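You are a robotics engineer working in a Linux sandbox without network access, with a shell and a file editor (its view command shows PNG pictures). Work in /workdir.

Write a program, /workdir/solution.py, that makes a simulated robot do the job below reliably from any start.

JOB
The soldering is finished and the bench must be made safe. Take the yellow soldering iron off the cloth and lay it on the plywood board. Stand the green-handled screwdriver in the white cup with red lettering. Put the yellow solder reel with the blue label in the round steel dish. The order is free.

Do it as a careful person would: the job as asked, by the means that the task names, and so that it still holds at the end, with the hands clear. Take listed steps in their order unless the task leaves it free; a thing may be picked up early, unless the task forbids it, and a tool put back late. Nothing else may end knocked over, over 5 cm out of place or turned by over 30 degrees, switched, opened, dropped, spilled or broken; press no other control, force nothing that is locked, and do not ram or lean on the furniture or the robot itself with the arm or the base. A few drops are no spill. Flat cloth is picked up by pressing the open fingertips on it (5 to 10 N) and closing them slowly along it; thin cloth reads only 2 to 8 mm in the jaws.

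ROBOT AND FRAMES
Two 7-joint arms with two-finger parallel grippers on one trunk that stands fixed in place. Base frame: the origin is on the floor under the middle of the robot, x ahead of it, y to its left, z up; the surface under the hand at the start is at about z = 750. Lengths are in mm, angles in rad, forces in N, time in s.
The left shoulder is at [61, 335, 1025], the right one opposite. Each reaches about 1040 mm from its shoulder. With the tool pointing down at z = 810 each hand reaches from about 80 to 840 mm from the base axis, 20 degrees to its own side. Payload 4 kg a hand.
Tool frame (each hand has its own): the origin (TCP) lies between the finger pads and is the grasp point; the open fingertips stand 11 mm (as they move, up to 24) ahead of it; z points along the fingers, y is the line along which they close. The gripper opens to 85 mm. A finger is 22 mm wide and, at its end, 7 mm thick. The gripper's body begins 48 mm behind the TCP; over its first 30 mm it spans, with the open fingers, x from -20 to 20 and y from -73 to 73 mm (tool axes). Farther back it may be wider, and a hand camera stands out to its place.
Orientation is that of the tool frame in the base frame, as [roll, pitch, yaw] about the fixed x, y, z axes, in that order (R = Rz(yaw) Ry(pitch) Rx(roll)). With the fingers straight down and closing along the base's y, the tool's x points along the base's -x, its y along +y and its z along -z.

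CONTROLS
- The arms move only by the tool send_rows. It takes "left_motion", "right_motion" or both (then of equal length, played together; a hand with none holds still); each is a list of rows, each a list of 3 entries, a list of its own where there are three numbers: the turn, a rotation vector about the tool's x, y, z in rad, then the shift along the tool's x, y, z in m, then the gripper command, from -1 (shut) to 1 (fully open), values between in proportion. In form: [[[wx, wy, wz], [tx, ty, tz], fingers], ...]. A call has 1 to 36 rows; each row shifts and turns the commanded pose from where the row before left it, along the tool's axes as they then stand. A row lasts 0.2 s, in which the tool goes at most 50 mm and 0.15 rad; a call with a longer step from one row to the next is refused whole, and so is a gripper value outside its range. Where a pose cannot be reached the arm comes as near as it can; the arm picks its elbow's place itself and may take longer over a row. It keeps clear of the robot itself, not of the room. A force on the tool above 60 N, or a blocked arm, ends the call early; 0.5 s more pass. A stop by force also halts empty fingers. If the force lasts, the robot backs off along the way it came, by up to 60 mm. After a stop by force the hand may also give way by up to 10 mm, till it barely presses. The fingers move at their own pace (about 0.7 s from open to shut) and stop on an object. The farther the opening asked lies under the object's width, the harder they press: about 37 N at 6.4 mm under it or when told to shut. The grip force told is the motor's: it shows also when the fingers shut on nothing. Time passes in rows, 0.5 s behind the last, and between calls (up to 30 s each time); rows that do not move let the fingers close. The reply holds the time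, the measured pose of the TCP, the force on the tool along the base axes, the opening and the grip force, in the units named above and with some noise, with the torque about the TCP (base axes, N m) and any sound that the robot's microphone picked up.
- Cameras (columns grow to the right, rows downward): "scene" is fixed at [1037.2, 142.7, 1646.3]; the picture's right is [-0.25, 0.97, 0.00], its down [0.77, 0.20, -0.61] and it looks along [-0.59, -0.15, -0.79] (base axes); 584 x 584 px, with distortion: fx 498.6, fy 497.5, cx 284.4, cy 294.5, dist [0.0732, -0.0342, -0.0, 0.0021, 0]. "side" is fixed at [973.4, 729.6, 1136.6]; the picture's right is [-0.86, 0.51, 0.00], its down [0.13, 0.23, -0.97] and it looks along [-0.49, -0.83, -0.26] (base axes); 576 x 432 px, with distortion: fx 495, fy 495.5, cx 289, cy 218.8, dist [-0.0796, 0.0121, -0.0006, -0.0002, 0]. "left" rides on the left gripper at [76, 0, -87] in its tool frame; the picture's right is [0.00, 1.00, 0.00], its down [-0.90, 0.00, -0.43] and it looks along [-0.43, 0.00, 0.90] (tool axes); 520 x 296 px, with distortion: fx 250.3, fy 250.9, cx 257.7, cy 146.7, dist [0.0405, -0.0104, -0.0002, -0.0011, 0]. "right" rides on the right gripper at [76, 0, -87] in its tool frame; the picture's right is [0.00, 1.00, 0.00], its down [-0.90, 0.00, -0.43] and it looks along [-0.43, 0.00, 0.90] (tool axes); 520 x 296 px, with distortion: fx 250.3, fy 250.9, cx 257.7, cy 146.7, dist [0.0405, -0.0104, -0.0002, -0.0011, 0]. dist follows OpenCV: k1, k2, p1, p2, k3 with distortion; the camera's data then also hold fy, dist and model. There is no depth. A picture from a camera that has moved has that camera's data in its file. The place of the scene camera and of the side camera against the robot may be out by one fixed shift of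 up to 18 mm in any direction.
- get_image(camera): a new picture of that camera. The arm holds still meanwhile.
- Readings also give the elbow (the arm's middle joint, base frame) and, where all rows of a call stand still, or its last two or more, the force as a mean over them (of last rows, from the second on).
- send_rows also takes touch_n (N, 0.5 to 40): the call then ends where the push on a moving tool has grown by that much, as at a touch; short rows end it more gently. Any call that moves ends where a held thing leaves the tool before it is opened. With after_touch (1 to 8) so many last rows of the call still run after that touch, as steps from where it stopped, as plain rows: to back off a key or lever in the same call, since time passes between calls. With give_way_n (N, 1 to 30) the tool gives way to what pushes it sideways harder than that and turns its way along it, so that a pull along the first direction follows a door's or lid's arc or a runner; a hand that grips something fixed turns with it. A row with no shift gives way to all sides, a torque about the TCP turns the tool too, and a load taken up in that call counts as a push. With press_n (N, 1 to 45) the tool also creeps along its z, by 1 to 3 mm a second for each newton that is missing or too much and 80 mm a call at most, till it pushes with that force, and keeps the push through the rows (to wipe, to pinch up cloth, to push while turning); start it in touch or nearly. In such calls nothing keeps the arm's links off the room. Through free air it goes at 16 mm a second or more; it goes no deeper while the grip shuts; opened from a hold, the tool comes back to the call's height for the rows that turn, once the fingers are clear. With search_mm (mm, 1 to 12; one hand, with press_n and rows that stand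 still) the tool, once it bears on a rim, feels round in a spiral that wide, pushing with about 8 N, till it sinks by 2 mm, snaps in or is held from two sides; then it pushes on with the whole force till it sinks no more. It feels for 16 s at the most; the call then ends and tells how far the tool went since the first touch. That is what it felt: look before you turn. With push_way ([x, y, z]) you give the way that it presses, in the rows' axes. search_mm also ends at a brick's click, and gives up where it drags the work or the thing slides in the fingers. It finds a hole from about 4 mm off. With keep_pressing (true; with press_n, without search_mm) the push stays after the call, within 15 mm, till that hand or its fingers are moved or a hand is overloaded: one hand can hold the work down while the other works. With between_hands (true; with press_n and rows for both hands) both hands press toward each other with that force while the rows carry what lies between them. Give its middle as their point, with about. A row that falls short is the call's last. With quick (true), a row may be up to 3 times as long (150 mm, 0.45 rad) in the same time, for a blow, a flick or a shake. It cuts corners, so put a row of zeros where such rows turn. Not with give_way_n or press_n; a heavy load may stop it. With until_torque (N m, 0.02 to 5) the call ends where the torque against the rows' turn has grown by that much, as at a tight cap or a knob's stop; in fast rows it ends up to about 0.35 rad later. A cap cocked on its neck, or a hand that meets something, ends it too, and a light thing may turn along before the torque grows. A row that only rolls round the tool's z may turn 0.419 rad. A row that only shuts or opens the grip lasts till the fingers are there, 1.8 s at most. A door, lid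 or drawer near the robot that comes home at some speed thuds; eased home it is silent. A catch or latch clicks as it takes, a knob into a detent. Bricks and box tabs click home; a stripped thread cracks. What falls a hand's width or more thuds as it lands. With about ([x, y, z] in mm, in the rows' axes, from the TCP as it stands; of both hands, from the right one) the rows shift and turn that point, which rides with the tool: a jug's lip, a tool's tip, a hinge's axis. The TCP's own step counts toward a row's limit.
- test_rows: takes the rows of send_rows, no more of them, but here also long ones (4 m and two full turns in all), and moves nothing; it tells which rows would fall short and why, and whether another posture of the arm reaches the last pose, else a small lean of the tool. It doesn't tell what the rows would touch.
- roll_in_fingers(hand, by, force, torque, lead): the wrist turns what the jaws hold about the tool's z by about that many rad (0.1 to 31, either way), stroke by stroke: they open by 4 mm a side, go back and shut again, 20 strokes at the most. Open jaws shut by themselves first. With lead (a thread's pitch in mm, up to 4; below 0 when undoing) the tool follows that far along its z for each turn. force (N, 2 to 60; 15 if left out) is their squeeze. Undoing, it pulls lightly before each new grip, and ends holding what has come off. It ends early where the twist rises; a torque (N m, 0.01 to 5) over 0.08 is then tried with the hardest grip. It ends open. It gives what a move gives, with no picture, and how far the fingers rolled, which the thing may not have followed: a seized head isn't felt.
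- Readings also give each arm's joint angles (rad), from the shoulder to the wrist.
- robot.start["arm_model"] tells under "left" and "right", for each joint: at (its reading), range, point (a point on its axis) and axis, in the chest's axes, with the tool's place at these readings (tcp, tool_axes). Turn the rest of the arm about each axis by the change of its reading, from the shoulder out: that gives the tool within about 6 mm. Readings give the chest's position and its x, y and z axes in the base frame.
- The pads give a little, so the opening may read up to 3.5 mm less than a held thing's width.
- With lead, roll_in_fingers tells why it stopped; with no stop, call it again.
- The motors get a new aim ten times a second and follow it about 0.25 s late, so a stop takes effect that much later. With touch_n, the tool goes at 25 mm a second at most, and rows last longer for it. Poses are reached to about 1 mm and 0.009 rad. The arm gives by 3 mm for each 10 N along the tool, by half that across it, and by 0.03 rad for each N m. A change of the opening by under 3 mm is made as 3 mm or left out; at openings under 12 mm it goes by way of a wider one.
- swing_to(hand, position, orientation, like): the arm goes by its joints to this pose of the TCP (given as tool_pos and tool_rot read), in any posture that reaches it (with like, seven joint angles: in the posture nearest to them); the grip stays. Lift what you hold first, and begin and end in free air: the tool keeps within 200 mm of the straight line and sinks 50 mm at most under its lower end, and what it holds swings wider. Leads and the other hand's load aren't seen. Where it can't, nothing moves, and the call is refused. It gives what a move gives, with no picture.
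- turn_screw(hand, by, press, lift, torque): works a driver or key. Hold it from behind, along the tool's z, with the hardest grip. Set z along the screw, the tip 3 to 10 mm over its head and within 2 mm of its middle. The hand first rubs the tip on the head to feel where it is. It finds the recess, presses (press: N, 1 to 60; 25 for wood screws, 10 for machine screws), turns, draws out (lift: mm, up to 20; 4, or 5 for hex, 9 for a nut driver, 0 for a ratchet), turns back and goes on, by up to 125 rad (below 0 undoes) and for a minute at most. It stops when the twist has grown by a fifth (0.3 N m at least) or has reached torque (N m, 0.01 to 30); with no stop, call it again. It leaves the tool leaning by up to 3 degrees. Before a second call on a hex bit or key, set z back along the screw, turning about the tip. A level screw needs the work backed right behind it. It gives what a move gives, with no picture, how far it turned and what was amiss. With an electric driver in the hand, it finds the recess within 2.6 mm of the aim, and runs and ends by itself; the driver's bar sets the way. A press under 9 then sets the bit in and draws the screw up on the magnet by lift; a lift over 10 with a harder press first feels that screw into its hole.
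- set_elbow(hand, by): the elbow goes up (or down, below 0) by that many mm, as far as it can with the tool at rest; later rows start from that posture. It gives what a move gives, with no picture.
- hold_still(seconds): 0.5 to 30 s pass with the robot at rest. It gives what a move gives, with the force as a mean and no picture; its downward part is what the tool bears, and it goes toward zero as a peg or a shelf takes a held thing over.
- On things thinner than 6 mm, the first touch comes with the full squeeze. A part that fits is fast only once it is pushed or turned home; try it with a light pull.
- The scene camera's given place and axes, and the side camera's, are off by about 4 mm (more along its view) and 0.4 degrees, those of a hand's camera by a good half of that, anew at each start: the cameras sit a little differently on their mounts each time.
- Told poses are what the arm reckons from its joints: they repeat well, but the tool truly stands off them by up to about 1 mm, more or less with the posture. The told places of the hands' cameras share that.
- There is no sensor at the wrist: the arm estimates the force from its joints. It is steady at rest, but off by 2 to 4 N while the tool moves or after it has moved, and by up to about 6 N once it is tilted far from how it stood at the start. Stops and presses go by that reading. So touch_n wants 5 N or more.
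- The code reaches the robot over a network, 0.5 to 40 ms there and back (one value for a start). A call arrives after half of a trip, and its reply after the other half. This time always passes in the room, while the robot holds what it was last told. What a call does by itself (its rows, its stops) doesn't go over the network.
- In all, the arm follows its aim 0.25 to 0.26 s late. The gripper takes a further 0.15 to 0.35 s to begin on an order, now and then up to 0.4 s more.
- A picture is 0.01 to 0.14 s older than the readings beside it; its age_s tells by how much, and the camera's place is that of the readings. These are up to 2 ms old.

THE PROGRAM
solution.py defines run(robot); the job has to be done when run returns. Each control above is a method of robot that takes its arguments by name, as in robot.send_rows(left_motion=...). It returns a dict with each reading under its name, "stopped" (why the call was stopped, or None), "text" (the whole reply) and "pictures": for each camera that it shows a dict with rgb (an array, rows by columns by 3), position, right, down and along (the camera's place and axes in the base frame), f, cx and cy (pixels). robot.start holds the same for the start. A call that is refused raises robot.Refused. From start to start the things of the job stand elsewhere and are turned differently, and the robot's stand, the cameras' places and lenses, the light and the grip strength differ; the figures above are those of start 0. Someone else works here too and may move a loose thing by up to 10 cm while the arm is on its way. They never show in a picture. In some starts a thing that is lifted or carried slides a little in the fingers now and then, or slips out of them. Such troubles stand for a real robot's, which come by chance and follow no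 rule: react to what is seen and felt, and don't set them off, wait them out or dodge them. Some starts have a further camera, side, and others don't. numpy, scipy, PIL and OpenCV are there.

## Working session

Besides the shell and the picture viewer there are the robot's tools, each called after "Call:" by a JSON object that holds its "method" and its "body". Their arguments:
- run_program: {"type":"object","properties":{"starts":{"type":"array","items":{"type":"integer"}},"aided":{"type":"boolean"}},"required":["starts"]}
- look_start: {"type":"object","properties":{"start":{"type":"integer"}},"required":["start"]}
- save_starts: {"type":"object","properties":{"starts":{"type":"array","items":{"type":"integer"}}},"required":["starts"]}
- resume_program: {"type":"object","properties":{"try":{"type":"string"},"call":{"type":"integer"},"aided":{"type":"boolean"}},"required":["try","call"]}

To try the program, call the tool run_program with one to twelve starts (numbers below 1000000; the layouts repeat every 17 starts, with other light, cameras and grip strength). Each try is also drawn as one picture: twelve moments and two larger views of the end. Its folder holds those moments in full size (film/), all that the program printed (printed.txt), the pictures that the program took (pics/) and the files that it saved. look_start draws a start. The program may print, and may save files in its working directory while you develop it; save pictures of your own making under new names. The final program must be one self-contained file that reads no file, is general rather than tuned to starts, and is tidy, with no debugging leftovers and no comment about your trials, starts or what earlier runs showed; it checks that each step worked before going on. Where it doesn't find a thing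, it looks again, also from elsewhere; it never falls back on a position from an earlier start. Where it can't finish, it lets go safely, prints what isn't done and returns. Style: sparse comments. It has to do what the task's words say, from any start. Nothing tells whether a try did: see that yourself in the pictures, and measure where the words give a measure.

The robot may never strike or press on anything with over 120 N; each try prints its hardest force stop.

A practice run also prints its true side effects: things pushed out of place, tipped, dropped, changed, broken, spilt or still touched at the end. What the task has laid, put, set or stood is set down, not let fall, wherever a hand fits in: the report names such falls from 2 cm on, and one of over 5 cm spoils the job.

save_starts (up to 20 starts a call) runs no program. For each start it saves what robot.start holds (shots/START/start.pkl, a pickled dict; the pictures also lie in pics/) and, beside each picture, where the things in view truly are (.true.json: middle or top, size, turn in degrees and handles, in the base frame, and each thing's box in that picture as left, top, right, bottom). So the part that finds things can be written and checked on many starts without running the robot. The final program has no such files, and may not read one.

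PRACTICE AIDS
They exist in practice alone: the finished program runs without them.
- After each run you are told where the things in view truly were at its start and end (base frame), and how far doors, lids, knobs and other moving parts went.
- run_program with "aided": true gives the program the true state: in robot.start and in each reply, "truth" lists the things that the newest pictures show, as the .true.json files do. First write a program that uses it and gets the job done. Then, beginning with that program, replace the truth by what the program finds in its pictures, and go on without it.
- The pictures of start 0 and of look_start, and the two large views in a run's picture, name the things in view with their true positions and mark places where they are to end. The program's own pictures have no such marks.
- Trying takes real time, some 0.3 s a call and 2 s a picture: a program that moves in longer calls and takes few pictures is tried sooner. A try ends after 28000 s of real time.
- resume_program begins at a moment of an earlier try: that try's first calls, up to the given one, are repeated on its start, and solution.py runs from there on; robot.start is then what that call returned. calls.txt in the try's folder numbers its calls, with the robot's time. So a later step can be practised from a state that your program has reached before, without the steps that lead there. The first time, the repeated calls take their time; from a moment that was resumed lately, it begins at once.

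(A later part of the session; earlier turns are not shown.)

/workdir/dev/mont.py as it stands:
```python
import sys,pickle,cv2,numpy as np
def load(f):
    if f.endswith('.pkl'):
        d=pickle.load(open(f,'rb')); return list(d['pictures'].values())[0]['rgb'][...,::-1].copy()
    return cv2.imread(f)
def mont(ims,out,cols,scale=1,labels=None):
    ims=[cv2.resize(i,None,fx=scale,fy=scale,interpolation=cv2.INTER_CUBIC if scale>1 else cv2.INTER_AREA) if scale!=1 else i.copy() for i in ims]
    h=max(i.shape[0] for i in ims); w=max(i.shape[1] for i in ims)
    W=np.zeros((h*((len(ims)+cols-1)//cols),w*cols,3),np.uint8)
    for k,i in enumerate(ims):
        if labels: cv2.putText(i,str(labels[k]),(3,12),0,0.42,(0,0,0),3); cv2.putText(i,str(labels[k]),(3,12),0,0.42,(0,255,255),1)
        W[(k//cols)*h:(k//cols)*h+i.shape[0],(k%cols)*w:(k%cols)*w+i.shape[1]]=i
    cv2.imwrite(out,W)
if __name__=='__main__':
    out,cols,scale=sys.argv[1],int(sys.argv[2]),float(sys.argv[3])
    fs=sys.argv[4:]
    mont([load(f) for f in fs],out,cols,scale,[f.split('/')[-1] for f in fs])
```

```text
left go [644.   90.2 997.4] err [0.1 1.  0.3] rot 0.005 F [0.4, 0.2, 0.2] w 85.3 gf 0.0 q [0.321, 0.867, -0.213, 0.688, 0.162, 1.6, 1.117] t 26.3
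left go [761.1 145.  888.1] err [ 1.1 -0.9  0.1] rot 0.004 F [1.3, 0.7, -2.5] w 85.3 gf 0.1 q [0.264, 0.848, -0.105, 1.18, 0.335, 0.707, 1.044] t 28.7
left go [ 450  300 1050] err [-0.6  0.2 -0.6] rot 0.01 F [-1.5, 0.4, -0.1] w 85.3 gf 0.1 q [-0.145, 0.213, -0.267, 1.616, 0.054, 1.311, 1.442] t 31.3
left go [ 330  480 1100] err [0.7 0.2 0.6] rot 0.004 F [1.4, 0.7, -1.2] w 85.3 gf 0.1 q [-0.424, -0.005, 0.086, 1.689, 0.002, 1.463, 0.51] t 34.4
right go [ 400 -100 1100] err [ 1.6 -0.8 -0.4] rot 0.008 F [-0.8, 0.8, -1.7] w 85.3 gf 0.0 q [0.197, 0.278, -0.545, 1.401, 0.15, 1.499, -0.735] t 37.8
right go [ 281.9 -101.  1003.2] err [-0.1  1.1  0.2] rot 0.006 F [0.8, 1.1, -1.1] w 85.3 gf 0.1 q [0.251, 0.112, -0.597, 1.908, 0.065, 1.138, -0.874] t 39.9
right go [ 429.8 -134.   914. ] err [-0.2 -0.1 -0.5] rot 0.002 F [-1.0, 0.8, -1.5] w 85.3 gf 0.1 q [0.138, 0.457, -0.485, 1.792, 0.255, 0.955, -0.731] t 41.7

start 13: the program ran to its end; ended at 38 s after 21 calls; force stops 0; side effects: none; picture: runs/008_start13/film.png
truly, at the start (base frame, mm): soldering iron middle [804.0, 165.0, 762.0], turned 90.0 degrees; plywood work board middle [644.0, 80.0, 761.0], turned 90.0 degrees; green screwdriver middle [255.0, 131.0, 756.0], turned 124.0 degrees; white tool cup middle [259.0, -21.0, 803.0], turned -117.0 degrees; solder reel middle [448.0, 517.0, 763.0], turned 168.0 degrees; steel parts dish middle [291.0, 307.0, 757.0], turned -24.0 degrees; steel tweezers middle [514.0, -60.0, 754.0], turned 93.0 degrees; tweezers leg middle [520.0, -70.0, 754.0], turned to -0.0 degrees (shut 0.0, open 5.0); black board brush middle [505.0, 115.0, 758.0], turned 87.0 degrees; dark phone mid-frame middle [300.0, 500.0, 753.0], turned 90.0 degrees; red glue box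 middle [625.0, 460.0, 810.0], turned 95.0 degrees; red tool kit box middle [640.0, 452.0, 771.0], turned 84.0 degrees; red screwdriver middle [525.0, 275.0, 756.0], turned 160.0 degrees; flux tin middle [330.0, -300.0, 760.0], turned 90.0 degrees; white usb cable middle [674.0, 490.0, 754.0]
truly, at the end (base frame, mm): soldering iron middle [804.0, 165.0, 762.0], turned 90.0 degrees; plywood work board middle [644.0, 80.0, 761.0], turned 90.0 degrees; green screwdriver middle [255.0, 131.0, 756.0], turned 124.0 degrees; white tool cup middle [259.0, -21.0, 803.0], turned -117.0 degrees; solder reel middle [448.0, 517.0, 763.0], turned 168.0 degrees; steel parts dish middle [291.0, 307.0, 757.0], turned -24.0 degrees; black board brush middle [505.0, 115.0, 758.0], turned 87.0 degrees; dark phone mid-frame middle [300.0, 500.0, 753.0], turned 90.0 degrees; red screwdriver middle [525.0, 275.0, 756.0], turned 160.0 degrees; steel tweezers middle [514.0, -60.0, 754.0], turned 93.0 degrees; tweezers leg middle [520.0, -70.0, 754.0], turned to -0.0 degrees (shut 0.0, open 5.0); red glue box middle [625.0, 460.0, 810.0], turned 95.0 degrees
truly, parts that move: tweezers leg turns from 0 (shut) to 5 (open) degrees: -0 at the start, -0 to -0 on the way, -0 at the end; counter drawer slides from 0 (shut) to 250 (open) mm: 0 at the start, 0 to 0 on the way, 0 at the end
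like [-0.49 -0.01 -0.    1.7  -0.    1.46  0.49]
swing None [-0.2  0.2  0.2] [-0.325, -0.014, 0.187, 1.698, 0.0, 1.457, 0.511] 6.0
like [ 0.38  0.13  0.    1.55 -0.    1.47 -0.38]
swing None [ 0.  -0.2 -0.1] [0.428, 0.122, 0.077, 1.553, -0.009, 1.466, -0.347] 13.0
left go [417.9 517.  901.4] err [-1.8  0.3  0.4] rot 0.002 F [-1.0, 1.6, 1.3] w 85.1 gf 0.1 q [-0.295, 0.396, 0.258, 1.883, -0.129, 0.88, 0.618] t 15.7
left go [260.9 307.  895.4] err [ 1.7 -1.5  0. ] rot 0.009 F [-0.8, 2.1, 1.1] w 85.1 gf 0.0 q [0.178, 0.002, 0.058, 2.442, 0.007, 0.696, -0.134] t 17.7
left go [ 450  150 1000] err [-0.2  0.3  0.1] rot 0.004 F [-2.3, 1.2, -0.5] w 85.1 gf 0.1 q [0.265, 0.342, -0.222, 1.604, 0.075, 1.204, 1.07] t 20.9
left go [644.   90.2 997.4] err [0.4 0.9 0.7] rot 0.004 F [-0.2, 2.1, 1.5] w 85.1 gf 0.1 q [0.337, 0.862, -0.15, 0.689, 0.108, 1.595, 1.138] t 22.6
left go [761.1 145.  888.1] err [ 0.1  0.1 -0.1] rot 0.007 F [0.6, 2.5, 0.8] w 85.1 gf 0.1 q [0.283, 0.846, -0.059, 1.178, 0.271, 0.709, 1.094] t 24.3
left go [ 450  300 1050] err [-1.9 -1.6 -1.2] rot 0.01 F [0.0, 1.2, 0.3] w 85.1 gf 0.2 q [-0.08, 0.206, -0.195, 1.621, 0.04, 1.309, 1.445] t 27.0
left go [ 330  480 1100] err [0.2 0.  1. ] rot 0.005 F [-0.4, 1.3, 0.2] w 85.1 gf 0.0 q [-0.358, -0.014, 0.147, 1.696, 0.005, 1.457, 0.503] t 30.3
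right go [ 400 -100 1100] err [ 0.4 -0.7 -0.5] rot 0.002 F [-1.2, -1.2, -0.4] w 85.1 gf 0.1 q [0.326, 0.255, -0.356, 1.408, 0.089, 1.494, -0.679] t 33.6
right go [ 230.9  -21.  1003.2] err [0.1 1.1 0.8] rot 0.003 F [-1.6, -2.0, 0.9] w 85.1 gf 0.1 q [0.646, 0.192, -0.497, 1.813, 0.101, 1.161, -1.176] t 36.2
right go [228.8 131.  914. ] err [-0.2  0.6 -0.5] rot 0.003 F [-0.7, -2.5, 0.3] w 85.1 gf 0.1 q [0.948, 0.6, -0.436, 1.538, 0.274, 1.068, -1.449] t 37.7

start 15: the program ran to its end; ended at 42 s after 21 calls; force stops 0; side effects: none; picture: runs/008_start15/film.png
truly, at the start (base frame, mm): soldering iron middle [854.0, 65.0, 762.0], turned 90.0 degrees; plywood work board middle [694.0, -20.0, 761.0], turned 90.0 degrees; green screwdriver middle [455.0, -15.0, 756.0], turned -164.0 degrees; white tool cup middle [427.0, -279.0, 803.0], turned 139.0 degrees; solder reel middle [463.0, 101.0, 763.0], turned 14.0 degrees; steel parts dish middle [308.0, 208.0, 757.0], turned -111.0 degrees; red glue box middle [675.0, 360.0, 810.0], turned 95.0 degrees; red screwdriver middle [575.0, 175.0, 756.0], turned 160.0 degrees; steel tweezers middle [564.0, -160.0, 754.0], turned 93.0 degrees; tweezers leg middle [570.0, -170.0, 754.0], turned to -0.0 degrees (shut 0.0, open 5.0); dark phone mid-frame middle [350.0, 400.0, 753.0], turned 90.0 degrees; red tool kit box middle [690.0, 352.0, 771.0], turned 84.0 degrees; black board brush middle [555.0, 15.0, 758.0], turned 87.0 degrees; white usb cable middle [724.0, 390.0, 754.0]; flux tin middle [380.0, -400.0, 760.0], turned 90.0 degrees; pale phone mid-frame middle [590.0, -380.0, 753.0], turned 95.0 degrees
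truly, at the end (base frame, mm): soldering iron middle [854.0, 65.0, 762.0], turned 90.0 degrees; plywood work board middle [694.0, -20.0, 761.0], turned 90.0 degrees; green screwdriver middle [455.0, -15.0, 756.0], turned -164.0 degrees; white tool cup middle [427.0, -279.0, 803.0], turned 139.0 degrees; solder reel middle [463.0, 101.0, 763.0], turned 14.0 degrees; steel parts dish middle [308.0, 208.0, 757.0], turned -111.0 degrees; black board brush middle [555.0, 15.0, 758.0], turned 87.0 degrees; steel tweezers middle [564.0, -160.0, 754.0], turned 93.0 degrees; tweezers leg middle [570.0, -170.0, 754.0], turned to -0.0 degrees (shut 0.0, open 5.0); red screwdriver middle [575.0, 175.0, 756.0], turned 160.0 degrees; dark phone mid-frame middle [350.0, 400.0, 753.0], turned 90.0 degrees; phone battery middle [776.0, 6.0, 754.0], turned 88.0 degrees; small green sensor board middle [772.0, 62.0, 757.0], turned 100.0 degrees; opened white phone middle [778.0, 34.0, 753.0], turned 86.0 degrees; blue main board middle [785.0, -120.0, 751.0], turned 62.0 degrees; iron stand middle [783.0, -203.0, 792.0], turned 90.0 degrees
truly, parts that move: tweezers leg turns from 0 (shut) to 5 (open) degrees: -0 at the start, -0 to -0 on the way, -0 at the end
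like [-0.49 -0.01 -0.    1.7  -0.    1.46  0.49]
swing None [ 0.2 -0.4 -0.3] [-0.59, -0.005, -0.073, 1.691, -0.005, 1.456, 0.517] 6.5
like [ 0.38  0.13  0.    1.55 -0.    1.47 -0.38]
swing None [ 0.3 -0.1  0. ] [0.342, 0.126, -0.021, 1.548, 0.0, 1.47, -0.361] 16.2
left go [432.9 101.  901.4] err [ 0.2  0.4 -0.3] rot 0.006 F [-0.5, -3.0, -3.0] w 85.2 gf 0.0 q [0.503, 0.466, -0.068, 1.758, 0.045, 0.922, -0.592] t 17.9
left go [277.9 208.  895.4] err [-0.6 -0.3 -0.2] rot 0.008 F [0.6, -2.4, -1.7] w 85.2 gf 0.0 q [0.422, 0.105, -0.084, 2.328, 0.005, 0.703, -0.513] t 19.6
left go [ 450  150 1000] err [ 0.4 -0.1 -0.5] rot 0.004 F [0.6, -1.4, -2.7] w 85.2 gf 0.0 q [0.216, 0.353, -0.293, 1.599, 0.105, 1.21, 1.044] t 22.7
left go [694.   -9.8 997.4] err [-32.6  22.    0.5] rot 0.006 F [-1.0, -1.0, -3.2] w 85.2 gf 0.0 q [0.485, 1.171, -0.176, 0.017, 0.178, 1.948, 1.082] t 25.1
left go [811.1  45.  888.1] err [-1.3  0.9 -0.8] rot 0.005 F [1.3, -1.3, -2.7] w 85.2 gf 0.0 q [0.405, 1.079, -0.094, 0.682, 0.321, 0.993, 1.016] t 27.0
left go [ 450  300 1050] err [-0.6 -0.5 -1.1] rot 0.008 F [2.1, -0.9, -2.2] w 85.2 gf 0.1 q [-0.122, 0.213, -0.241, 1.616, 0.047, 1.312, 1.447] t 30.1
left go [ 330  480 1100] err [-0.5 -0.4  0.8] rot 0.006 F [-0.4, -0.9, -2.7] w 85.2 gf 0.1 q [-0.403, -0.012, 0.108, 1.695, -0.002, 1.461, 0.506] t 33.2
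right go [ 400 -100 1100] err [ 0.3 -1.1 -0.9] rot 0.003 F [-0.5, 0.2, -0.3] w 85.2 gf 0.1 q [0.166, 0.283, -0.585, 1.403, 0.155, 1.503, -0.744] t 36.5
right go [ 398.9 -279.  1003.2] err [0.5 2.2 0. ] rot 0.003 F [0.5, -0.1, 0.2] w 85.2 gf 0.2 q [-0.222, 0.161, -0.433, 1.845, 0.077, 1.152, -0.237] t 38.9
right go [428.8 -15.  914. ] err [-0.5 -1.4  0.7] rot 0.003 F [0.9, -1.7, 0.5] w 85.2 gf 0.1 q [0.389, 0.593, -0.497, 1.564, 0.311, 1.065, -0.969] t 41.6

start 16: the program ran to its end; ended at 38 s after 21 calls; force stops 0; side effects: none; picture: runs/008_start16/film.png
truly, at the start (base frame, mm): soldering iron middle [804.0, 115.0, 762.0], turned 90.0 degrees; plywood work board middle [644.0, 30.0, 761.0], turned 90.0 degrees; green screwdriver middle [266.0, 25.0, 756.0], turned -37.0 degrees; white tool cup middle [403.0, -89.0, 803.0], turned -35.0 degrees; solder reel middle [362.0, 309.0, 763.0], turned 133.0 degrees; steel parts dish middle [398.0, 182.0, 757.0], turned 5.0 degrees; steel tweezers middle [514.0, -110.0, 754.0], turned 93.0 degrees; red screwdriver middle [525.0, 225.0, 756.0], turned 160.0 degrees; tweezers leg middle [520.0, -120.0, 754.0], turned to -0.0 degrees (shut 0.0, open 5.0); black board brush middle [505.0, 65.0, 758.0], turned 87.0 degrees; red glue box middle [625.0, 410.0, 810.0], turned 95.0 degrees
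truly, at the end (base frame, mm): soldering iron middle [804.0, 115.0, 762.0], turned 90.0 degrees; plywood work board middle [644.0, 30.0, 761.0], turned 90.0 degrees; green screwdriver middle [266.0, 25.0, 756.0], turned -37.0 degrees; white tool cup middle [403.0, -89.0, 803.0], turned -35.0 degrees; solder reel middle [362.0, 309.0, 763.0], turned 133.0 degrees; steel parts dish middle [398.0, 182.0, 757.0], turned 5.0 degrees; black board brush middle [505.0, 65.0, 758.0], turned 87.0 degrees; steel tweezers middle [514.0, -110.0, 754.0], turned 93.0 degrees; dark phone mid-frame middle [300.0, 450.0, 753.0], turned 90.0 degrees; tweezers leg middle [520.0, -120.0, 754.0], turned to -0.0 degrees (shut 0.0, open 5.0); red screwdriver middle [525.0, 225.0, 756.0], turned 160.0 degrees; flux tin middle [330.0, -350.0, 760.0], turned 90.0 degrees; red glue box middle [625.0, 410.0, 810.0], turned 95.0 degrees
truly, parts that move: tweezers leg turns from 0 (shut) to 5 (open) degrees: -0 at the start, -0 to -0 on the way, -0 at the end
like [-0.49 -0.01 -0.    1.7  -0.    1.46  0.49]
swing None [0.2 0.4 0.2] [-0.267, -0.016, 0.237, 1.7, 0.003, 1.456, 0.504] 6.3
like [ 0.38  0.13  0.    1.55 -0.    1.47 -0.38]
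swing None [ 0.3  0.  -0.1] [0.307, 0.127, -0.063, 1.548, 0.007, 1.47, -0.368] 15.0
left go [331.9 309.  901.4] err [-0.1  0.2 -0.1] rot 0.003 F [1.5, 0.7, -1.9] w 85.1 gf 0.0 q [0.106, 0.138, 0.042, 2.257, -0.01, 0.747, -0.059] t 16.8
left go [367.9 182.  895.4] err [0.2 1.  0. ] rot 0.003 F [1.1, -0.2, -1.3] w 85.1 gf 0.1 q [0.449, 0.288, 0.009, 2.073, -0.003, 0.778, -0.442] t 18.9
left go [ 450  150 1000] err [ 0.1 -1.4 -1. ] rot 0.005 F [1.9, 2.1, -0.9] w 85.1 gf 0.0 q [0.208, 0.356, -0.314, 1.597, 0.117, 1.21, 1.028] t 22.8
left go [644.   40.2 997.4] err [0.3 0.4 0.2] rot 0.005 F [0.5, 2.0, -1.0] w 85.1 gf 0.2 q [0.401, 0.953, -0.248, 0.515, 0.204, 1.688, 1.042] t 24.6
left go [761.1  95.  888.1] err [-0.3 -1.   0.5] rot 0.005 F [1.0, 1.8, -2.1] w 85.1 gf 0.1 q [0.33, 0.888, -0.134, 1.096, 0.386, 0.773, 0.955] t 26.4
left go [ 450  300 1050] err [0.7 0.6 0.9] rot 0.004 F [-0.2, 2.3, -1.6] w 85.1 gf 0.1 q [-0.168, 0.222, -0.304, 1.604, 0.07, 1.325, 1.426] t 29.3
left go [ 330  480 1100] err [ 0.4 -0.1  0.8] rot 0.003 F [1.2, 1.5, -1.8] w 85.1 gf 0.0 q [-0.454, -0.009, 0.054, 1.691, 0.002, 1.461, 0.511] t 32.6
right go [ 400 -100 1100] err [-0.1  0.3  0.1] rot 0.004 F [0.2, 0.4, 0.4] w 85.1 gf 0.1 q [0.367, 0.253, -0.304, 1.405, 0.075, 1.499, -0.667] t 35.3
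right go [ 374.9  -89.  1003.2] err [-0.2  0.2 -0.2] rot 0.005 F [-0.6, 1.6, -0.6] w 85.1 gf 0.0 q [0.407, 0.269, -0.312, 1.703, 0.089, 1.178, -0.744] t 36.4
right go [239.8  25.  914. ] err [-0.  -0.8 -0.4] rot 0.005 F [-1.5, -0.4, 0.1] w 85.1 gf 0.1 q [0.826, 0.396, -0.37, 1.862, 0.182, 0.916, -1.283] t 38.1
```

```bash
cd /workdir; python3 - <<'E'
import sys; sys.path.insert(0,'/workdir/dev')
from mont import *
import glob
ims=[];lab=[]
for n in (1,4,6,12,15):
    for k in ('dish','board','iron','screwdriver'):
        f=glob.glob(f'runs/008_start{n}/p*_{k}.pkl')[0]; ims.append(load(f)); lab.append(f'{n} {k}')
mont(ims,'viz/a.png',4,0.8,lab)
E
```

```text
(no output)
```

View /workdir/viz/a.png

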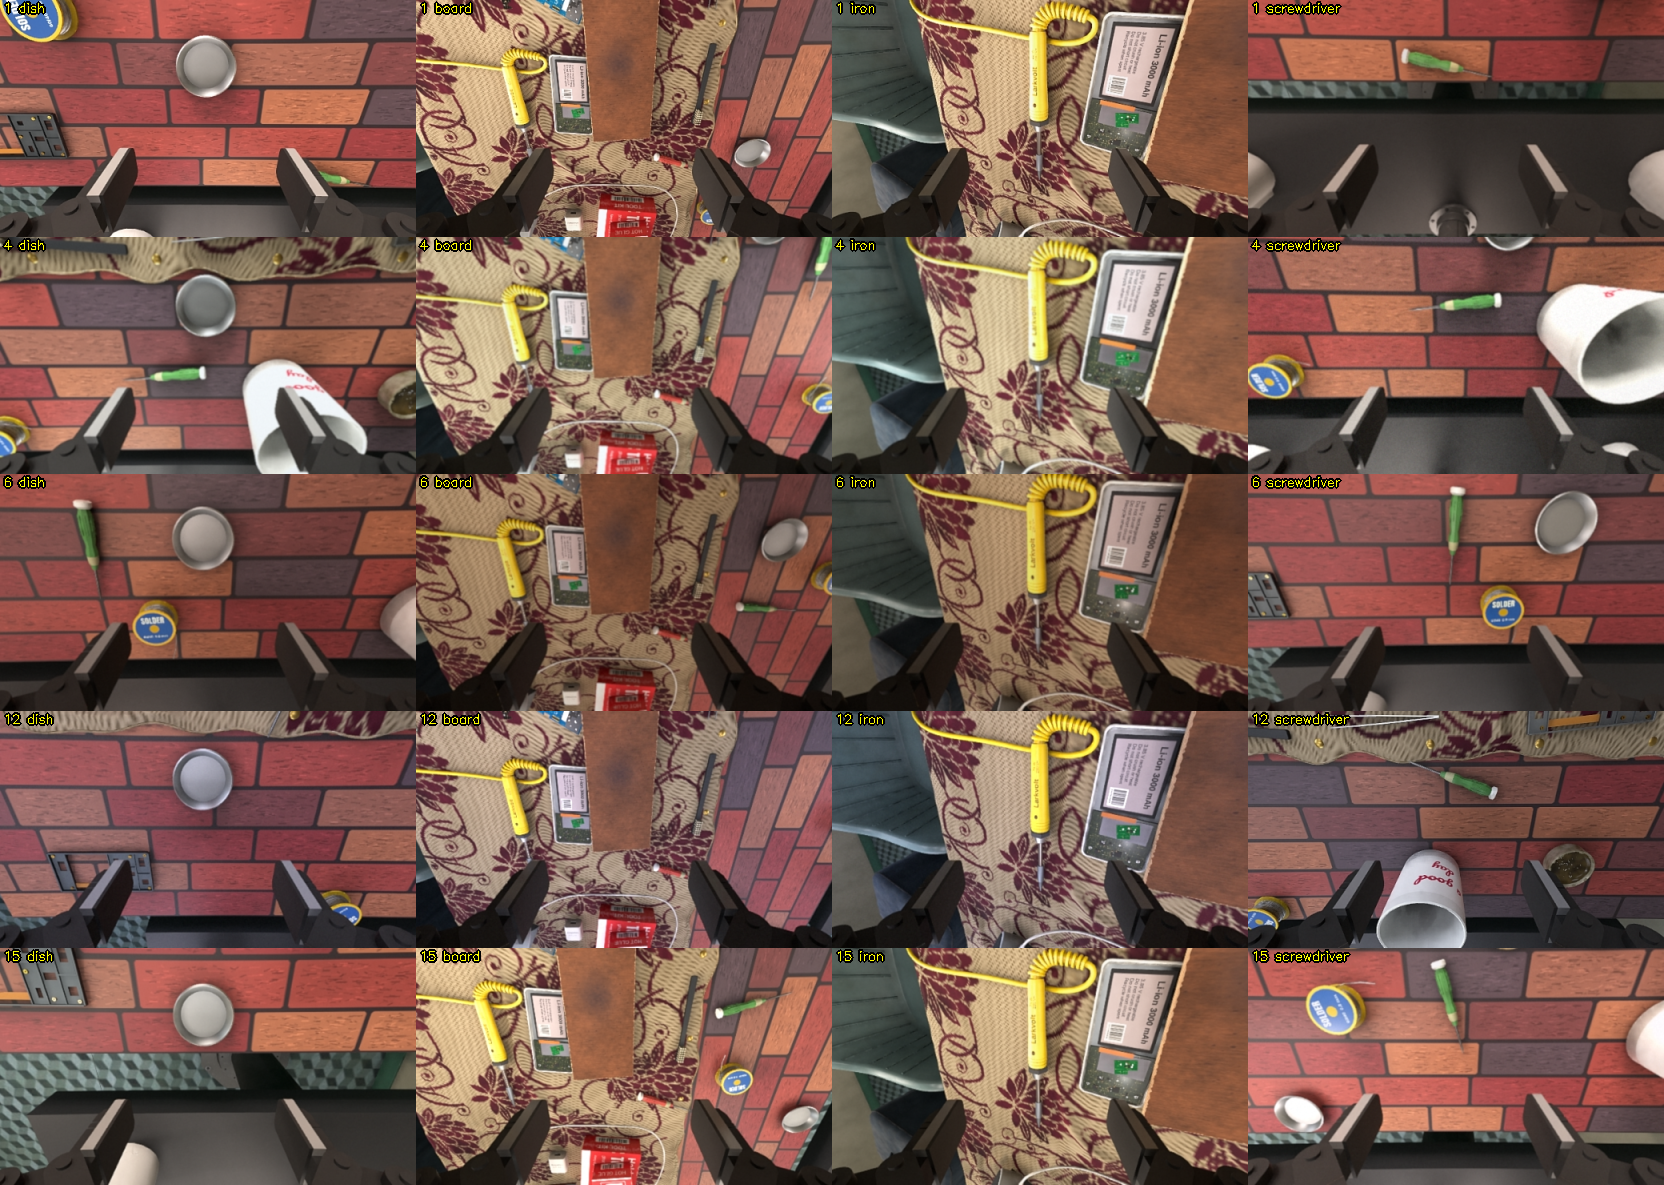

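```bash
cd /workdir; cat > dev/data.py <<'E'
import pickle,glob,json,numpy as np,os
NAMES={'soldering iron':'iron','plywood work board':'board','green screwdriver':'driver','white tool cup':'cup','solder reel':'reel','steel parts dish':'dish'}
def layout(n):
    th={}
    for f in glob.glob(f'/workdir/shots/{n%17}/pics/*.true.json'):
        for t in json.load(open(f))['things']:
            if t['name'] in NAMES: th[NAMES[t['name']]]=t
    out={}
    for k,t in th.items():
        c=np.array(t['centre'],float); a=np.radians(t['yaw']); u=np.array([np.cos(a),np.sin(a),0]); v=np.array([-u[1],u[0],0])
        if k=='reel': c=c+v*15
        if k=='iron': c=c+np.array([18.5,-39,0])
        out[k]=(c,u)
    return out
def start(n): return pickle.load(open(f'/workdir/shots/{n}/start.pkl','rb'))
def closeups(n):
    for f in sorted(glob.glob(f'/workdir/runs/008_start{n}/p*.pkl')):
        d=pickle.load(open(f,'rb')); cam,p=list(d['pictures'].items())[0]
        yield os.path.basename(f)[4:-4].split('_')[1],cam,p
RUNS=[1,2,3,4,5,6,7,10,12,13,15,16]
E
cat > dev/col.py <<'E'
import sys; sys.path.insert(0,'dev')
from data import *
import cv2
import matplotlib; matplotlib.use('Agg'); import matplotlib.pyplot as plt
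E
python3 -c "import matplotlib" 2>&1; cat > dev/col.py <<'E'
import sys; sys.path.insert(0,'dev')
from data import *
import cv2
np.set_printoptions(precision=2,suppress=True,linewidth=200)
def proj(c,P):
    q=(np.atleast_2d(P)-c['position'])@np.array([c['right'],c['down'],c['along']]).T
    x=q[:,:2]/q[:,2:]; r2=(x**2).sum(1,keepdims=True); k=c['dist']
    x=x*(1+k[0]*r2+k[1]*r2**2); return x*[c['f'],c['fy']]+[c['cx'],c['cy']]
def samp(c,P):
    uv=np.round(proj(c,P)).astype(int); h,w=c['rgb'].shape[:2]
    ok=(uv[:,0]>=0)&(uv[:,0]<w)&(uv[:,1]>=0)&(uv[:,1]<h)
    return c['rgb'][uv[ok,1],uv[ok,0]].astype(float)
def lc(p): p=p+4; return np.c_[np.log(p[:,0]/p[:,1]),np.log(p[:,2]/p[:,1])]
def wb(rgb):
    p=cv2.blur(rgb,(5,5))[::3,::3].reshape(-1,3).astype(float); p=p[(p.max(1)<245)&(p.min(1)>45)]
    x=lc(p); m=np.zeros(2)
    for r in (.16,.12,.1,.08,.06,.06,.05,.05):
        s=np.linalg.norm(x-m,axis=1)<r
        if s.sum()>20: m=np.median(x[s],0)
    return m
g=np.mgrid[-1:1:15j,-1:1:15j].reshape(2,-1).T; disc=np.c_[g[(g**2).sum(1)<1],np.zeros(((g**2).sum(1)<1).sum())]
def st(p):
    x=lc(p); return f'{np.median(x,0)} v{np.median(p.max(1)):3.0f}'
for n in RUNS:
    L=layout(n); s=start(n); C={t:(cam,p) for t,cam,p in closeups(n)}
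    f=lambda h:st(s['pictures'][h]['rgb'][250:290,np.r_[0:120,400:520]].reshape(-1,3).astype(float))
    print(n,'L wb',wb(s['pictures']['left']['rgb']),wb(C['board'][1]['rgb']),'dish',st(samp(C['dish'][1],L['dish'][0]+disc*24)),'board',st(samp(C['board'][1],L['board'][0]+[0,40,5]+disc*[40,70,0])),
      'iron',st(samp(C['iron'][1],L['iron'][0]+disc*[6,40,0])),'blue',st(samp(C['reel'][1],L['reel'][0]+[0,0,13]+disc*20)),
      '| R wb',wb(s['pictures']['right']['rgb']),'cup',st(samp(C['cup'][1],L['cup'][0]+[0,0,52]+disc*44)),'green',st(samp(C['screwdriver'][1],L['driver'][0]-np.outer(np.arange(10,40),L['driver'][1]))),
      '| S',wb(s['pictures']['scene']['rgb']),'cup',st(samp(s['pictures']['scene'],L['cup'][0]+[0,0,20]+disc*25)))
E
python3 dev/col.py
```

```text
Traceback (most recent call last):
  File "<string>", line 1, in <module>
    import matplotlib
ModuleNotFoundError: No module named 'matplotlib'
1 L wb [-0.1  -0.03] [ 0.11 -0.04] dish [ 0.05 -0.05] v161 board [ 0.47 -0.33] v139 iron [ 0.09 -0.9 ] v247 blue [-0.52  0.48] v165 | R wb [ 0.1  -0.09] cup [ 0.09 -0.11] v102 green [-0.29 -0.52] v145 | S [ 0.07 -0.04] cup [ 0.06 -0.07] v124
2 L wb [ 0.02 -0.05] [ 0.   -0.02] dish [-0.02 -0.03] v166 board [ 0.4  -0.31] v162 iron [-0.01 -0.54] v248 blue [-0.57  0.48] v220 | R wb [ 0.04 -0.07] cup [ 0.01 -0.09] v116 green [-0.44 -0.6 ] v184 | S [ 0.02 -0.03] cup [ 0.01 -0.07] v105
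3 L wb [0.03 0.04] [0.05 0.03] dish [ 0.04 -0.01] v166 board [ 0.42 -0.23] v137 iron [ 0.05 -0.82] v246 blue [-0.49  0.5 ] v201 | R wb [ 0.1  -0.02] cup [ 0.11 -0.07] v136 green [-0.35 -0.54] v158 | S [ 0.07 -0.11] cup [0.02 0.  ] v241
4 L wb [ 0.01 -0.03] [ 0.04 -0.01] dish [-0.02 -0.02] v115 board [ 0.41 -0.3 ] v142 iron [ 0.   -0.73] v247 blue [-0.58  0.49] v210 | R wb [ 0.03 -0.05] cup [ 0.01 -0.07] v 89 green [-0.47 -0.61] v180 | S [ 0.01 -0.03] cup [-0.01 -0.05] v102
5 L wb [ 0.   -0.02] [0.13 0.05] dish [-0.03  0.  ] v167 board [ 0.39 -0.28] v152 iron [-0.   -0.67] v241 blue [-0.53  0.48] v224 | R wb [ 0.03 -0.03] cup [ 0.   -0.04] v105 green [-0.43 -0.52] v179 | S [-0.03  0.02] cup [-0.05  0.01] v139
6 L wb [-0.07 -0.05] [ 0.08 -0.06] dish [ 0.08 -0.06] v151 board [ 0.49 -0.32] v108 iron [ 0.2 -1.3] v226 blue [-0.43  0.45] v157 | R wb [ 0.06 -0.06] cup [ 0.06 -0.07] v115 green [-0.31 -0.48] v150 | S [ 0.07 -0.04] cup [ 0.06 -0.06] v103
7 L wb [ 0.   -0.02] [ 0.05 -0.03] dish [-0.01 -0.04] v170 board [ 0.39 -0.29] v145 iron [ 0.   -1.01] v255 blue [-0.54  0.47] v194 | R wb [-0.01 -0.02] cup [-0.01 -0.04] v103 green [-0.48 -0.58] v117 | S [ 0.03 -0.14] cup [ 0.   -0.03] v113
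10 L wb [ 0.06 -0.06] [ 0.1  -0.02] dish [ 0.02 -0.04] v143 board [ 0.43 -0.31] v139 iron [ 0.04 -0.94] v255 blue [-0.53  0.48] v176 | R wb [ 0.05 -0.06] cup [ 0.04 -0.08] v 94 green [-0.37 -0.5 ] v169 | S [ 0.05 -0.15] cup [ 0.02 -0.05] v124
12 L wb [0.01 0.08] [ 0.13 -0.13] dish [0.   0.08] v166 board [ 0.39 -0.16] v124 iron [ 0.1  -1.04] v255 blue [-0.52  0.58] v193 | R wb [-0.01  0.04] cup [-0.02  0.03] v101 green [-0.49 -0.49] v115 | S [ 0.02 -0.08] cup [-0.01  0.04] v176
13 L wb [ 0.01 -0.02] [ 0.01 -0.01] dish [-0.01 -0.01] v149 board [ 0.39 -0.27] v113 iron [ 0.18 -1.46] v238 blue [-0.31  0.38] v161 | R wb [ 0.02 -0.05] cup [ 0.01 -0.04] v118 green [-0.44 -0.54] v140 | S [ 0.05 -0.02] cup [ 0.04 -0.04] v113
15 L wb [-0.12 -0.04] [ 0.1  -0.04] dish [ 0.02 -0.04] v184 board [ 0.44 -0.32] v150 iron [ 0.06 -0.8 ] v251 blue [-0.52  0.45] v181 | R wb [ 0.05 -0.05] cup [ 0.04 -0.05] v133 green [-0.41 -0.58] v156 | S [ 0.1  -0.09] cup [ 0.06 -0.09] v209
16 L wb [ 0.07 -0.03] [ 0.04 -0.01] dish [ 0.02 -0.01] v139 board [ 0.46 -0.31] v136 iron [ 0.03 -0.6 ] v247 blue [-0.48  0.46] v183 | R wb [0. 0.] cup [-0.02 -0.01] v103 green [-0.53 -0.56] v170 | S [ 0.02 -0.01] cup [ 0.   -0.03] v124
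```

```bash
cd /workdir; mkdir -p src; cat > src/a_head.py <<'E'
"""Makes the soldering bench safe: iron on the board, reel in the dish, screwdriver in the cup.

Lengths are in mm and angles in rad, in the robot's base frame unless a name says otherwise.
"""
from collections import namedtuple

import cv2
import numpy as np
from scipy.spatial.transform import Rotation

TABLE = 750.0
UP = np.array([0.0, 0.0, 1.0])
BENCH_MIDDLE, BENCH_HALF = np.array([570.0, 40.0]), np.array([420.0, 640.0])

Found = namedtuple("Found", "pos yaw score grow")


class Trouble(Exception):
    """A step did not work out."""


def unit(v):
    return np.asarray(v, float) / np.linalg.norm(v)


def heading(yaw):
    return np.array([np.cos(yaw), np.sin(yaw), 0.0])


def turn(axis, angle):
    return Rotation.from_rotvec(np.asarray(axis, float) * angle).as_matrix()


def wrap(angle):
    return (angle + np.pi) % (2 * np.pi) - np.pi


def ramp(x, zero, one):
    return np.clip((x - zero) / (one - zero), 0, 1)


def apart(p, q):
    return float(np.linalg.norm(np.subtract(p, q)[:2]))
E
cat > src/b_see.py <<'E'


# ---------------------------------------------------------------- seeing

class View:
    """A picture with its camera, and soft maps of the colours that matter."""

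    def __init__(self, picture):
        self.eye = np.array(picture["position"], float)
        self.axes = np.array([picture["right"], picture["down"], picture["along"]], float)
        self.focal = np.array([picture["f"], picture.get("fy", picture["f"])])
        self.centre = np.array([picture["cx"], picture["cy"]])
        self.dist = np.array(picture.get("dist", np.zeros(5)), float)
        rgb = cv2.GaussianBlur(np.asarray(picture["rgb"], np.float32), (0, 0), 0.6) + 4
        r, b = np.log(rgb[..., 0] / rgb[..., 1]), np.log(rgb[..., 2] / rgb[..., 1])
        level = rgb.max(axis=2)
        plain = ramp(np.hypot(r - 0.03, b + 0.02), 0.21, 0.12)
        self.maps = {
            "yellow": ramp(b - 0.5 * np.abs(r), -0.40, -0.58) * ramp(r, 0.45, 0.3) * ramp(r, -0.25, -0.12)
            * ramp(level, 70, 110),
            "blue": ramp(b - r, 0.25, 0.6) * ramp(b, 0.05, 0.2) * ramp(level, 60, 90),
            "green": ramp(r, 0.0, -0.22) * ramp(b, -0.08, -0.25) * ramp(level, 25, 45),
            "brown": ramp(r + 0.25 * b, 0.14, 0.24) * ramp(r, 0.8, 0.65) * ramp(b, 0.0, -0.1),
            "grey": plain * ramp(level, 55, 85),
            "white": plain * ramp(level, 105, 160),
        }
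        self.seen = np.ones(level.shape, np.uint8)

    def pixels(self, points):
        q = (np.asarray(points, float) - self.eye) @ self.axes.T
        depth = np.maximum(q[..., 2], 1e-3)
        x, y = np.clip(q[..., 0] / depth, -1.6, 1.6), np.clip(q[..., 1] / depth, -1.6, 1.6)
        k1, k2, p1, p2, k3 = self.dist
        rr = x * x + y * y
        radial = 1 + rr * (k1 + rr * (k2 + rr * k3))
        return np.stack([x * radial + 2 * p1 * x * y + p2 * (rr + 2 * x * x),
                         y * radial + p1 * (rr + 2 * y * y) + 2 * p2 * x * y], -1) * self.focal + self.centre

    def hide(self, points):
        """Ignores the part of the picture that a convex body covers."""
        cv2.fillConvexPoly(self.seen, cv2.convexHull(self.pixels(points).round().astype(np.int32)), 0)

    def sample(self, colour, xy, z):
        """The colour map at a 2-d array of places on the level z; NaN where they are not seen."""
        image = np.where(self.seen, self.maps[colour], np.nan).astype(np.float32)
        uv = self.pixels(np.concatenate([xy, np.full(xy.shape[:-1] + (1,), z)], -1)).astype(np.float32)
        return cv2.remap(image, uv, None, cv2.INTER_LINEAR, borderValue=np.nan)

    def share(self, colour, points):
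        points = np.asarray(points, float)
        return float(seen_mean(self.sample(colour, points[None, :, :2], points[0, 2]))[0])


def seen_mean(values):
    return np.nansum(values, -1) / np.maximum(np.isfinite(values).sum(-1), 1)


def circle(n):
    angles = np.arange(n) * 2 * np.pi / n
    return np.c_[np.cos(angles), np.sin(angles)]


def ring(centre, radius, n=24):
    return centre + np.c_[circle(n) * radius, np.zeros(n)]


class Round:
    """An upright round thing, described on the level of its top."""
    yaws = [0.0]

    def __init__(self, colour, z, radius, foot_radius, height, band):
        self.colour, self.z, self.band = colour, z, band
        self.radius, self.foot_radius, self.height = radius, foot_radius, height

    def outline(self, view, centres, yaw, z):
        normals = circle(48)
        shrink = self.height / max(view.eye[2] - z + self.height, self.height + 1)
        foot = ((view.eye[:2] - centres) * shrink)[:, None] + normals * self.foot_radius * (1 - shrink)
        beyond = (foot * normals).sum(-1, keepdims=True) > self.radius
        return centres[:, None] + np.where(beyond, foot, normals * self.radius), normals

    def core(self):
        return np.r_[circle(8) * self.radius * 0.65, circle(4) * self.radius * 0.35]


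class Oblong:
    """A rectangle seen from above; its yaw points to the front end."""

    def __init__(self, colour, z, length, width, band, ends=(1, -1)):
        self.colour, self.z, self.band, self.length, self.width = colour, z, band, length, width
        self.yaws = np.radians(np.arange(0, 360 / len(ends), 6))
        along = np.linspace(-0.45, 0.45, 16) * length
        across = np.linspace(-0.5, 0.5, 6) * (width - 2 * band)
        self.points = np.array([(a, s * width / 2) for s in (1, -1) for a in along]
                               + [(s * length / 2, a) for s in ends for a in across])
        self.normals = np.array([(0, s) for s in (1, -1) for _ in along] + [(s, 0) for s in ends for _ in across])

    def outline(self, view, centres, yaw, z):
        spin = turn(UP, yaw)[:2, :2]
        return centres[:, None] + self.points @ spin.T, self.normals @ spin.T

    def core(self):
        return np.c_[np.linspace(-0.4, 0.4, 8) * self.length, np.zeros(8)]


SHAPES = {
    "iron": Oblong("yellow", TABLE + 12, 108, 22, 5, ends=(1,)),
    "board": Oblong("brown", TABLE + 16, 266, 108, 8),
    "screwdriver": Oblong("green", TABLE + 7, 50, 13.5, 4),
    "cup": Round("white", TABLE + 105, 47.5, 45, 105, 5),
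    "dish": Round("grey", TABLE + 14, 32.5, 27, 14, 4),
    "reel": Round("blue", TABLE + 26, 22.5, 0, 0, 4),
}


def contrast(shape, view, centres, yaw, z, read):
    """How well the shape's colour fills its outline, and nothing round it, at each of the centres."""
    points, normals = shape.outline(view, centres, yaw, z)
    step = read(points - shape.band * normals) - read(points + shape.band * normals)
    core = read(centres[:, None] + shape.core() @ turn(UP, yaw)[:2, :2].T)
    filled = 1 if shape.colour == "white" else 0.6 + 0.4 * np.where(np.isnan(core).all(-1), 1, seen_mean(core))
    return seen_mean(step) * filled * ramp(np.isfinite(step).mean(-1), 0.1, 0.35)


def refine(shape, view, centre, yaw, z):
    """Pulls the outline onto the colour's edge; also gives by how much the edge lies farther out."""
    grow = 0.0
    for span in (1.6, 1.1, 0.8):
        points, normals = shape.outline(view, centre[None], yaw, z)
        points = points[0]
        offsets = grow + np.linspace(-span, span, 41) * shape.band
        profile = view.sample(shape.colour, points[:, None] + offsets[:, None] * normals[:, None], z)
        drop = np.maximum(profile[:, :-4] - profile[:, 4:], 0)
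        good = np.isfinite(drop).all(1) & (drop.sum(1) > 1.2)
        if good.sum() < 8:
            break
        sharp = drop[good] ** 3
        edge = sharp @ offsets[2:-2] / sharp.sum(1)
        arm, n = (points - centre)[good], normals[good]
        terms = np.c_[n, (arm[:, 0] * n[:, 1] - arm[:, 1] * n[:, 0]) / 50, np.ones(len(n))]
        weight, prior = np.ones(len(n)), np.diag([0.05, 0.05, 0.05 if len(shape.yaws) > 1 else 1e6, 0.5])
        for _ in range(6):
            step = np.linalg.solve(terms.T * weight @ terms + prior, terms.T * weight @ edge)
            weight = 1 / (1 + ((edge - terms @ step) / (0.2 * shape.band)) ** 2)
        centre, yaw, grow = centre + step[:2], yaw + step[2] / 50, step[3]
    return centre, yaw, grow


def detect(view, name, near=None, within=140.0, z=None):
    """The best fit of a thing in the picture, near a place or anywhere on the bench; None if there is none."""
    shape = SHAPES[name]
    z = shape.z if z is None else z
    middle, half = (BENCH_MIDDLE, BENCH_HALF) if near is None else (np.asarray(near)[:2], np.full(2, within))
    cell, edge = shape.band / 3, half + (180 if name == "board" else 90)
    grid = np.stack(np.meshgrid(*[np.arange(m - e, m + e, cell) for m, e in zip(middle, edge)], indexing="ij"), -1)
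    plan = view.sample(shape.colour, grid, z)

    def read(xy):
        index = np.rint((xy - grid[0, 0]) / cell).astype(int)
        return plan[index[..., 0].clip(0, len(plan) - 1), index[..., 1].clip(0, plan.shape[1] - 1)]

    if isinstance(shape, Round):
        size, least = 2 * shape.radius, 0.12
    else:
        size, least = 0.7 * shape.width, 0.45
    density = cv2.blur(np.nan_to_num(plan), (int(size / cell),) * 2)
    centres = grid[::2, ::2][(density[::2, ::2] > least) & (np.abs(grid[::2, ::2] - middle) <= half).all(-1)]
    if not len(centres):
        return None
    scores = np.array([contrast(shape, view, centres, yaw, z, read) for yaw in shape.yaws])
    if name == "reel":
        scores *= 0.5 + 0.5 * ramp(seen_mean(view.sample("yellow", centres[:30000, None] + circle(24) * 24.5, z)),
                                   0, 0.3)
    i, j = np.unravel_index(scores.argmax(), scores.shape)
    centre, yaw, grow = refine(shape, view, centres[j], shape.yaws[i], z)
    pos = np.r_[centre, z]
    if name == "screwdriver":
        yaw = screwdriver_way(view, pos, yaw)
    return Found(pos, wrap(yaw), float(scores[i, j]), float(grow))


def screwdriver_way(view, pos, yaw):
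    """The yaw toward the blade: the white cap lies behind the green grip, a small green cone ahead of it."""
    def votes(way):
        u = heading(way)
        return (view.share("green", pos + np.outer(np.arange(36, 41), u))
                + 0.7 * view.share("white", pos - np.outer(np.arange(27, 33), u)))
    return max(yaw, yaw + np.pi, key=votes)
E
cat > dev/ev.py <<'E'
import sys,time; sys.path.insert(0,'dev')
from data import *
exec(open('src/a_head.py').read()+open('src/b_see.py').read())
np.set_printoptions(precision=1,suppress=True,linewidth=200)
def fingers(v):
    v.seen[185:,:190]=0; v.seen[185:,330:]=0; return v
key={'iron':'iron','board':'board','screwdriver':'driver','cup':'cup','dish':'dish','reel':'reel'}
def line(f,L,k):
    if f is None: return '   none        '
    c,u=L[key[k]]
    if k=='screwdriver': c=c-u*22.75
    d=f.pos[:2]-c[:2]; ya=wrap(f.yaw-np.arctan2(u[1],u[0]))
    if k=='board': ya=wrap(2*ya)/2
    return d,np.degrees(ya) if k in('iron','board','screwdriver') else 0,f.score,f.grow
if __name__=='__main__':
  if sys.argv[1]=='close':
    for k in key:
        print(k)
        out=[]
        for n in RUNS:
            L=layout(n); C={t:(cam,p) for t,cam,p in closeups(n)}
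            t=time.time(); f=detect(fingers(View(C[k][1])),k,L[key[k]][0]); r=line(f,L,k)
            out.append(f'{n}:{r[0]} y{r[1]:.0f} s{r[2]:.2f} g{r[3]:.1f}')
        print('  ',' | '.join(out),f'{time.time()-t:.2f}s')
  else:
    for cam in sys.argv[2:]:
      for k in key:
        good=[];bad=[];t0=time.time()
        for n in range(37):
            L=layout(n); p=start(n)['pictures'].get(cam)
            if p is None: continue
            v=View(p)
            if cam in('left','right'): fingers(v)
            f=detect(v,k)
            if f is None: bad.append((n,0)); continue
            r=line(f,L,k)
            (good if np.linalg.norm(r[0])<45 else bad).append((n,round(r[2],2),round(np.linalg.norm(r[0])),f.pos[:2].round().astype(int).tolist()))
        print(cam,k,'good',len(good),'min',sorted(g[1] for g in good)[:5],'maxerr',max([g[2] for g in good]+[0]),'BAD',[(b[0],b[1],*b[3:]) for b in sorted(bad,key=lambda b:-b[1])[:5]],f'{(time.time()-t0)/37:.2f}s')
E
python3 dev/ev.py close; python3 dev/ev.py far scene
```

```text
iron
   1:[-3.7  5.2] y1 s0.82 g-1.9 | 2:[-7.   3.2] y2 s0.70 g-3.1 | 3:[-2.9  0.5] y2 s0.84 g-1.7 | 4:[-4.6  6.2] y2 s0.76 g-2.1 | 5:[-3.6  4.9] y2 s0.84 g-2.0 | 6:[ 3.4 -0.7] y0 s0.89 g1.8 | 7:[-0.7  1.2] y1 s0.94 g-0.6 | 10:[1.1 6.8] y1 s0.88 g-1.0 | 12:[0.6 2.1] y0 s0.94 g1.0 | 13:[5.4 1.1] y1 s0.93 g1.5 | 15:[-4.2  5. ] y2 s0.92 g-0.9 | 16:[-6.1  5.5] y2 s0.80 g-2.3 0.38s
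board
   1:[0.4 4.8] y1 s0.76 g0.8 | 2:[-0.9  1.1] y0 s0.85 g-1.1 | 3:[ 0.8 -1. ] y1 s0.79 g0.4 | 4:[-0.9  5. ] y1 s0.78 g0.8 | 5:[0.2 3. ] y0 s0.82 g-0.9 | 6:[4.2 6.7] y0 s0.63 g1.6 | 7:[ 1.9 -1.4] y1 s0.82 g-0.3 | 10:[4.5 4.1] y0 s0.78 g0.8 | 12:[2.3 1.9] y0 s0.92 g-0.2 | 13:[5.2 1.3] y1 s0.83 g-0.6 | 15:[3.2 2. ] y1 s0.77 g1.5 | 16:[-2.1  5.1] y0 s0.74 g0.4 0.22s
screwdriver
   1:[3.7 6. ] y1 s0.97 g-0.7 | 2:[-1.4  4.2] y1 s1.00 g-0.0 | 3:[-0.2 -1.3] y-0 s0.99 g-0.6 | 4:[-1.  -1.1] y-1 s1.00 g0.1 | 5:[ 0.9 -2. ] y-0 s1.00 g-0.3 | 6:[ 1.4 -0. ] y0 s1.00 g-0.5 | 7:[3.  2.9] y1 s1.00 g-0.3 | 10:[ 2.  -2.2] y-0 s1.00 g-0.1 | 12:[-0.8 -0.9] y-1 s1.00 g-0.4 | 13:[2.  2.2] y-1 s1.00 g-0.2 | 15:[3.9 1.8] y-1 s1.00 g-0.4 | 16:[0.8 2.1] y1 s1.00 g-0.3 0.08s
cup
   1:[3.7 4.2] y0 s0.99 g0.3 | 2:[1.3 2.1] y0 s0.97 g1.6 | 3:[-0.4  0.2] y0 s1.00 g-0.6 | 4:[-0.8  0.2] y0 s1.00 g0.4 | 5:[ 0.  -0.3] y0 s0.97 g0.5 | 6:[-0.2 -0. ] y0 s0.90 g1.2 | 7:[2.3 2.8] y0 s0.94 g0.7 | 10:[ 0.7 -0.1] y0 s0.99 g1.0 | 12:[-0.2  1.4] y0 s0.94 g0.0 | 13:[1.1 2.8] y0 s0.98 g0.5 | 15:[3.8 1.6] y0 s1.00 g0.4 | 16:[1.9 1. ] y0 s0.96 g1.0 0.06s
dish
   1:[1.1 0.9] y0 s0.99 g0.1 | 2:[-0.2 -0.2] y0 s0.91 g-0.1 | 3:[ 2.4 -0.5] y0 s0.98 g0.3 | 4:[-1.7  2.5] y0 s0.88 g1.1 | 5:[-1.3  0. ] y0 s0.99 g0.7 | 6:[3.1 0.6] y0 s0.94 g0.6 | 7:[2.1 0.5] y0 s0.94 g0.7 | 10:[-0.9  4. ] y0 s0.86 g1.1 | 12:[-0.6  2.4] y0 s0.96 g-0.0 | 13:[0.3 3.7] y0 s0.99 g0.1 | 15:[-1.6  2.7] y0 s0.99 g0.2 | 16:[-0.5 -1. ] y0 s1.00 g0.2 0.06s
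reel
   1:[0.7 0.9] y0 s0.74 g-0.5 | 2:[-0.3  0.2] y0 s0.78 g-0.8 | 3:[ 1.7 -0.7] y0 s0.81 g-0.5 | 4:[-2.8  2.4] y0 s0.78 g-0.4 | 5:[-1.3 -0.5] y0 s0.76 g-0.3 | 6:[2.1 0.6] y0 s0.72 g-0.4 | 7:[1.9 0.2] y0 s0.77 g-0.5 | 10:[-1.2  3.5] y0 s0.80 g-0.2 | 12:[-0.   3.2] y0 s0.84 g-0.4 | 13:[1.2 4. ] y0 s0.74 g-0.9 | 15:[-1.7  1.4] y0 s0.74 g-0.3 | 16:[-0.9 -1.2] y0 s0.79 g-0.4 0.05s
scene iron good 30 min [0.45, 0.48, 0.49, 0.5, 0.52] maxerr 32 BAD [(15, 0.63, [930, -13]), (31, 0.59, [886, 28]), (2, 0.56, [804, -468]), (30, 0.56, [879, 98]), (28, 0.49, [911, 37])] 0.47s
scene board good 37 min [0.58, 0.64, 0.64, 0.65, 0.66] maxerr 43 BAD [] 1.12s
scene screwdriver good 35 min [0.67, 0.75, 0.8, 0.82, 0.82] maxerr 28 BAD [(7, 0.42, [633, -485]), (24, 0.4, [719, 112])] 0.42s
scene cup good 36 min [0.54, 0.57, 0.57, 0.61, 0.61] maxerr 23 BAD [(23, 0.66, [749, 416])] 0.47s
scene dish good 31 min [0.53, 0.61, 0.63, 0.68, 0.68] maxerr 29 BAD [(36, 0.87, [847, 436]), (18, 0.78, [761, 482]), (28, 0.78, [760, 391]), (2, 0.67, [563, -322]), (10, 0.59, [812, 384])] 0.82s
scene reel good 30 min [0.29, 0.31, 0.34, 0.35, 0.43] maxerr 29 BAD [(28, 0.43, [868, -235]), (1, 0.33, [871, -244]), (10, 0.3, [925, -276]), (19, 0.28, [779, -27]), (0, 0.27, [805, -125])] 0.41s
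```

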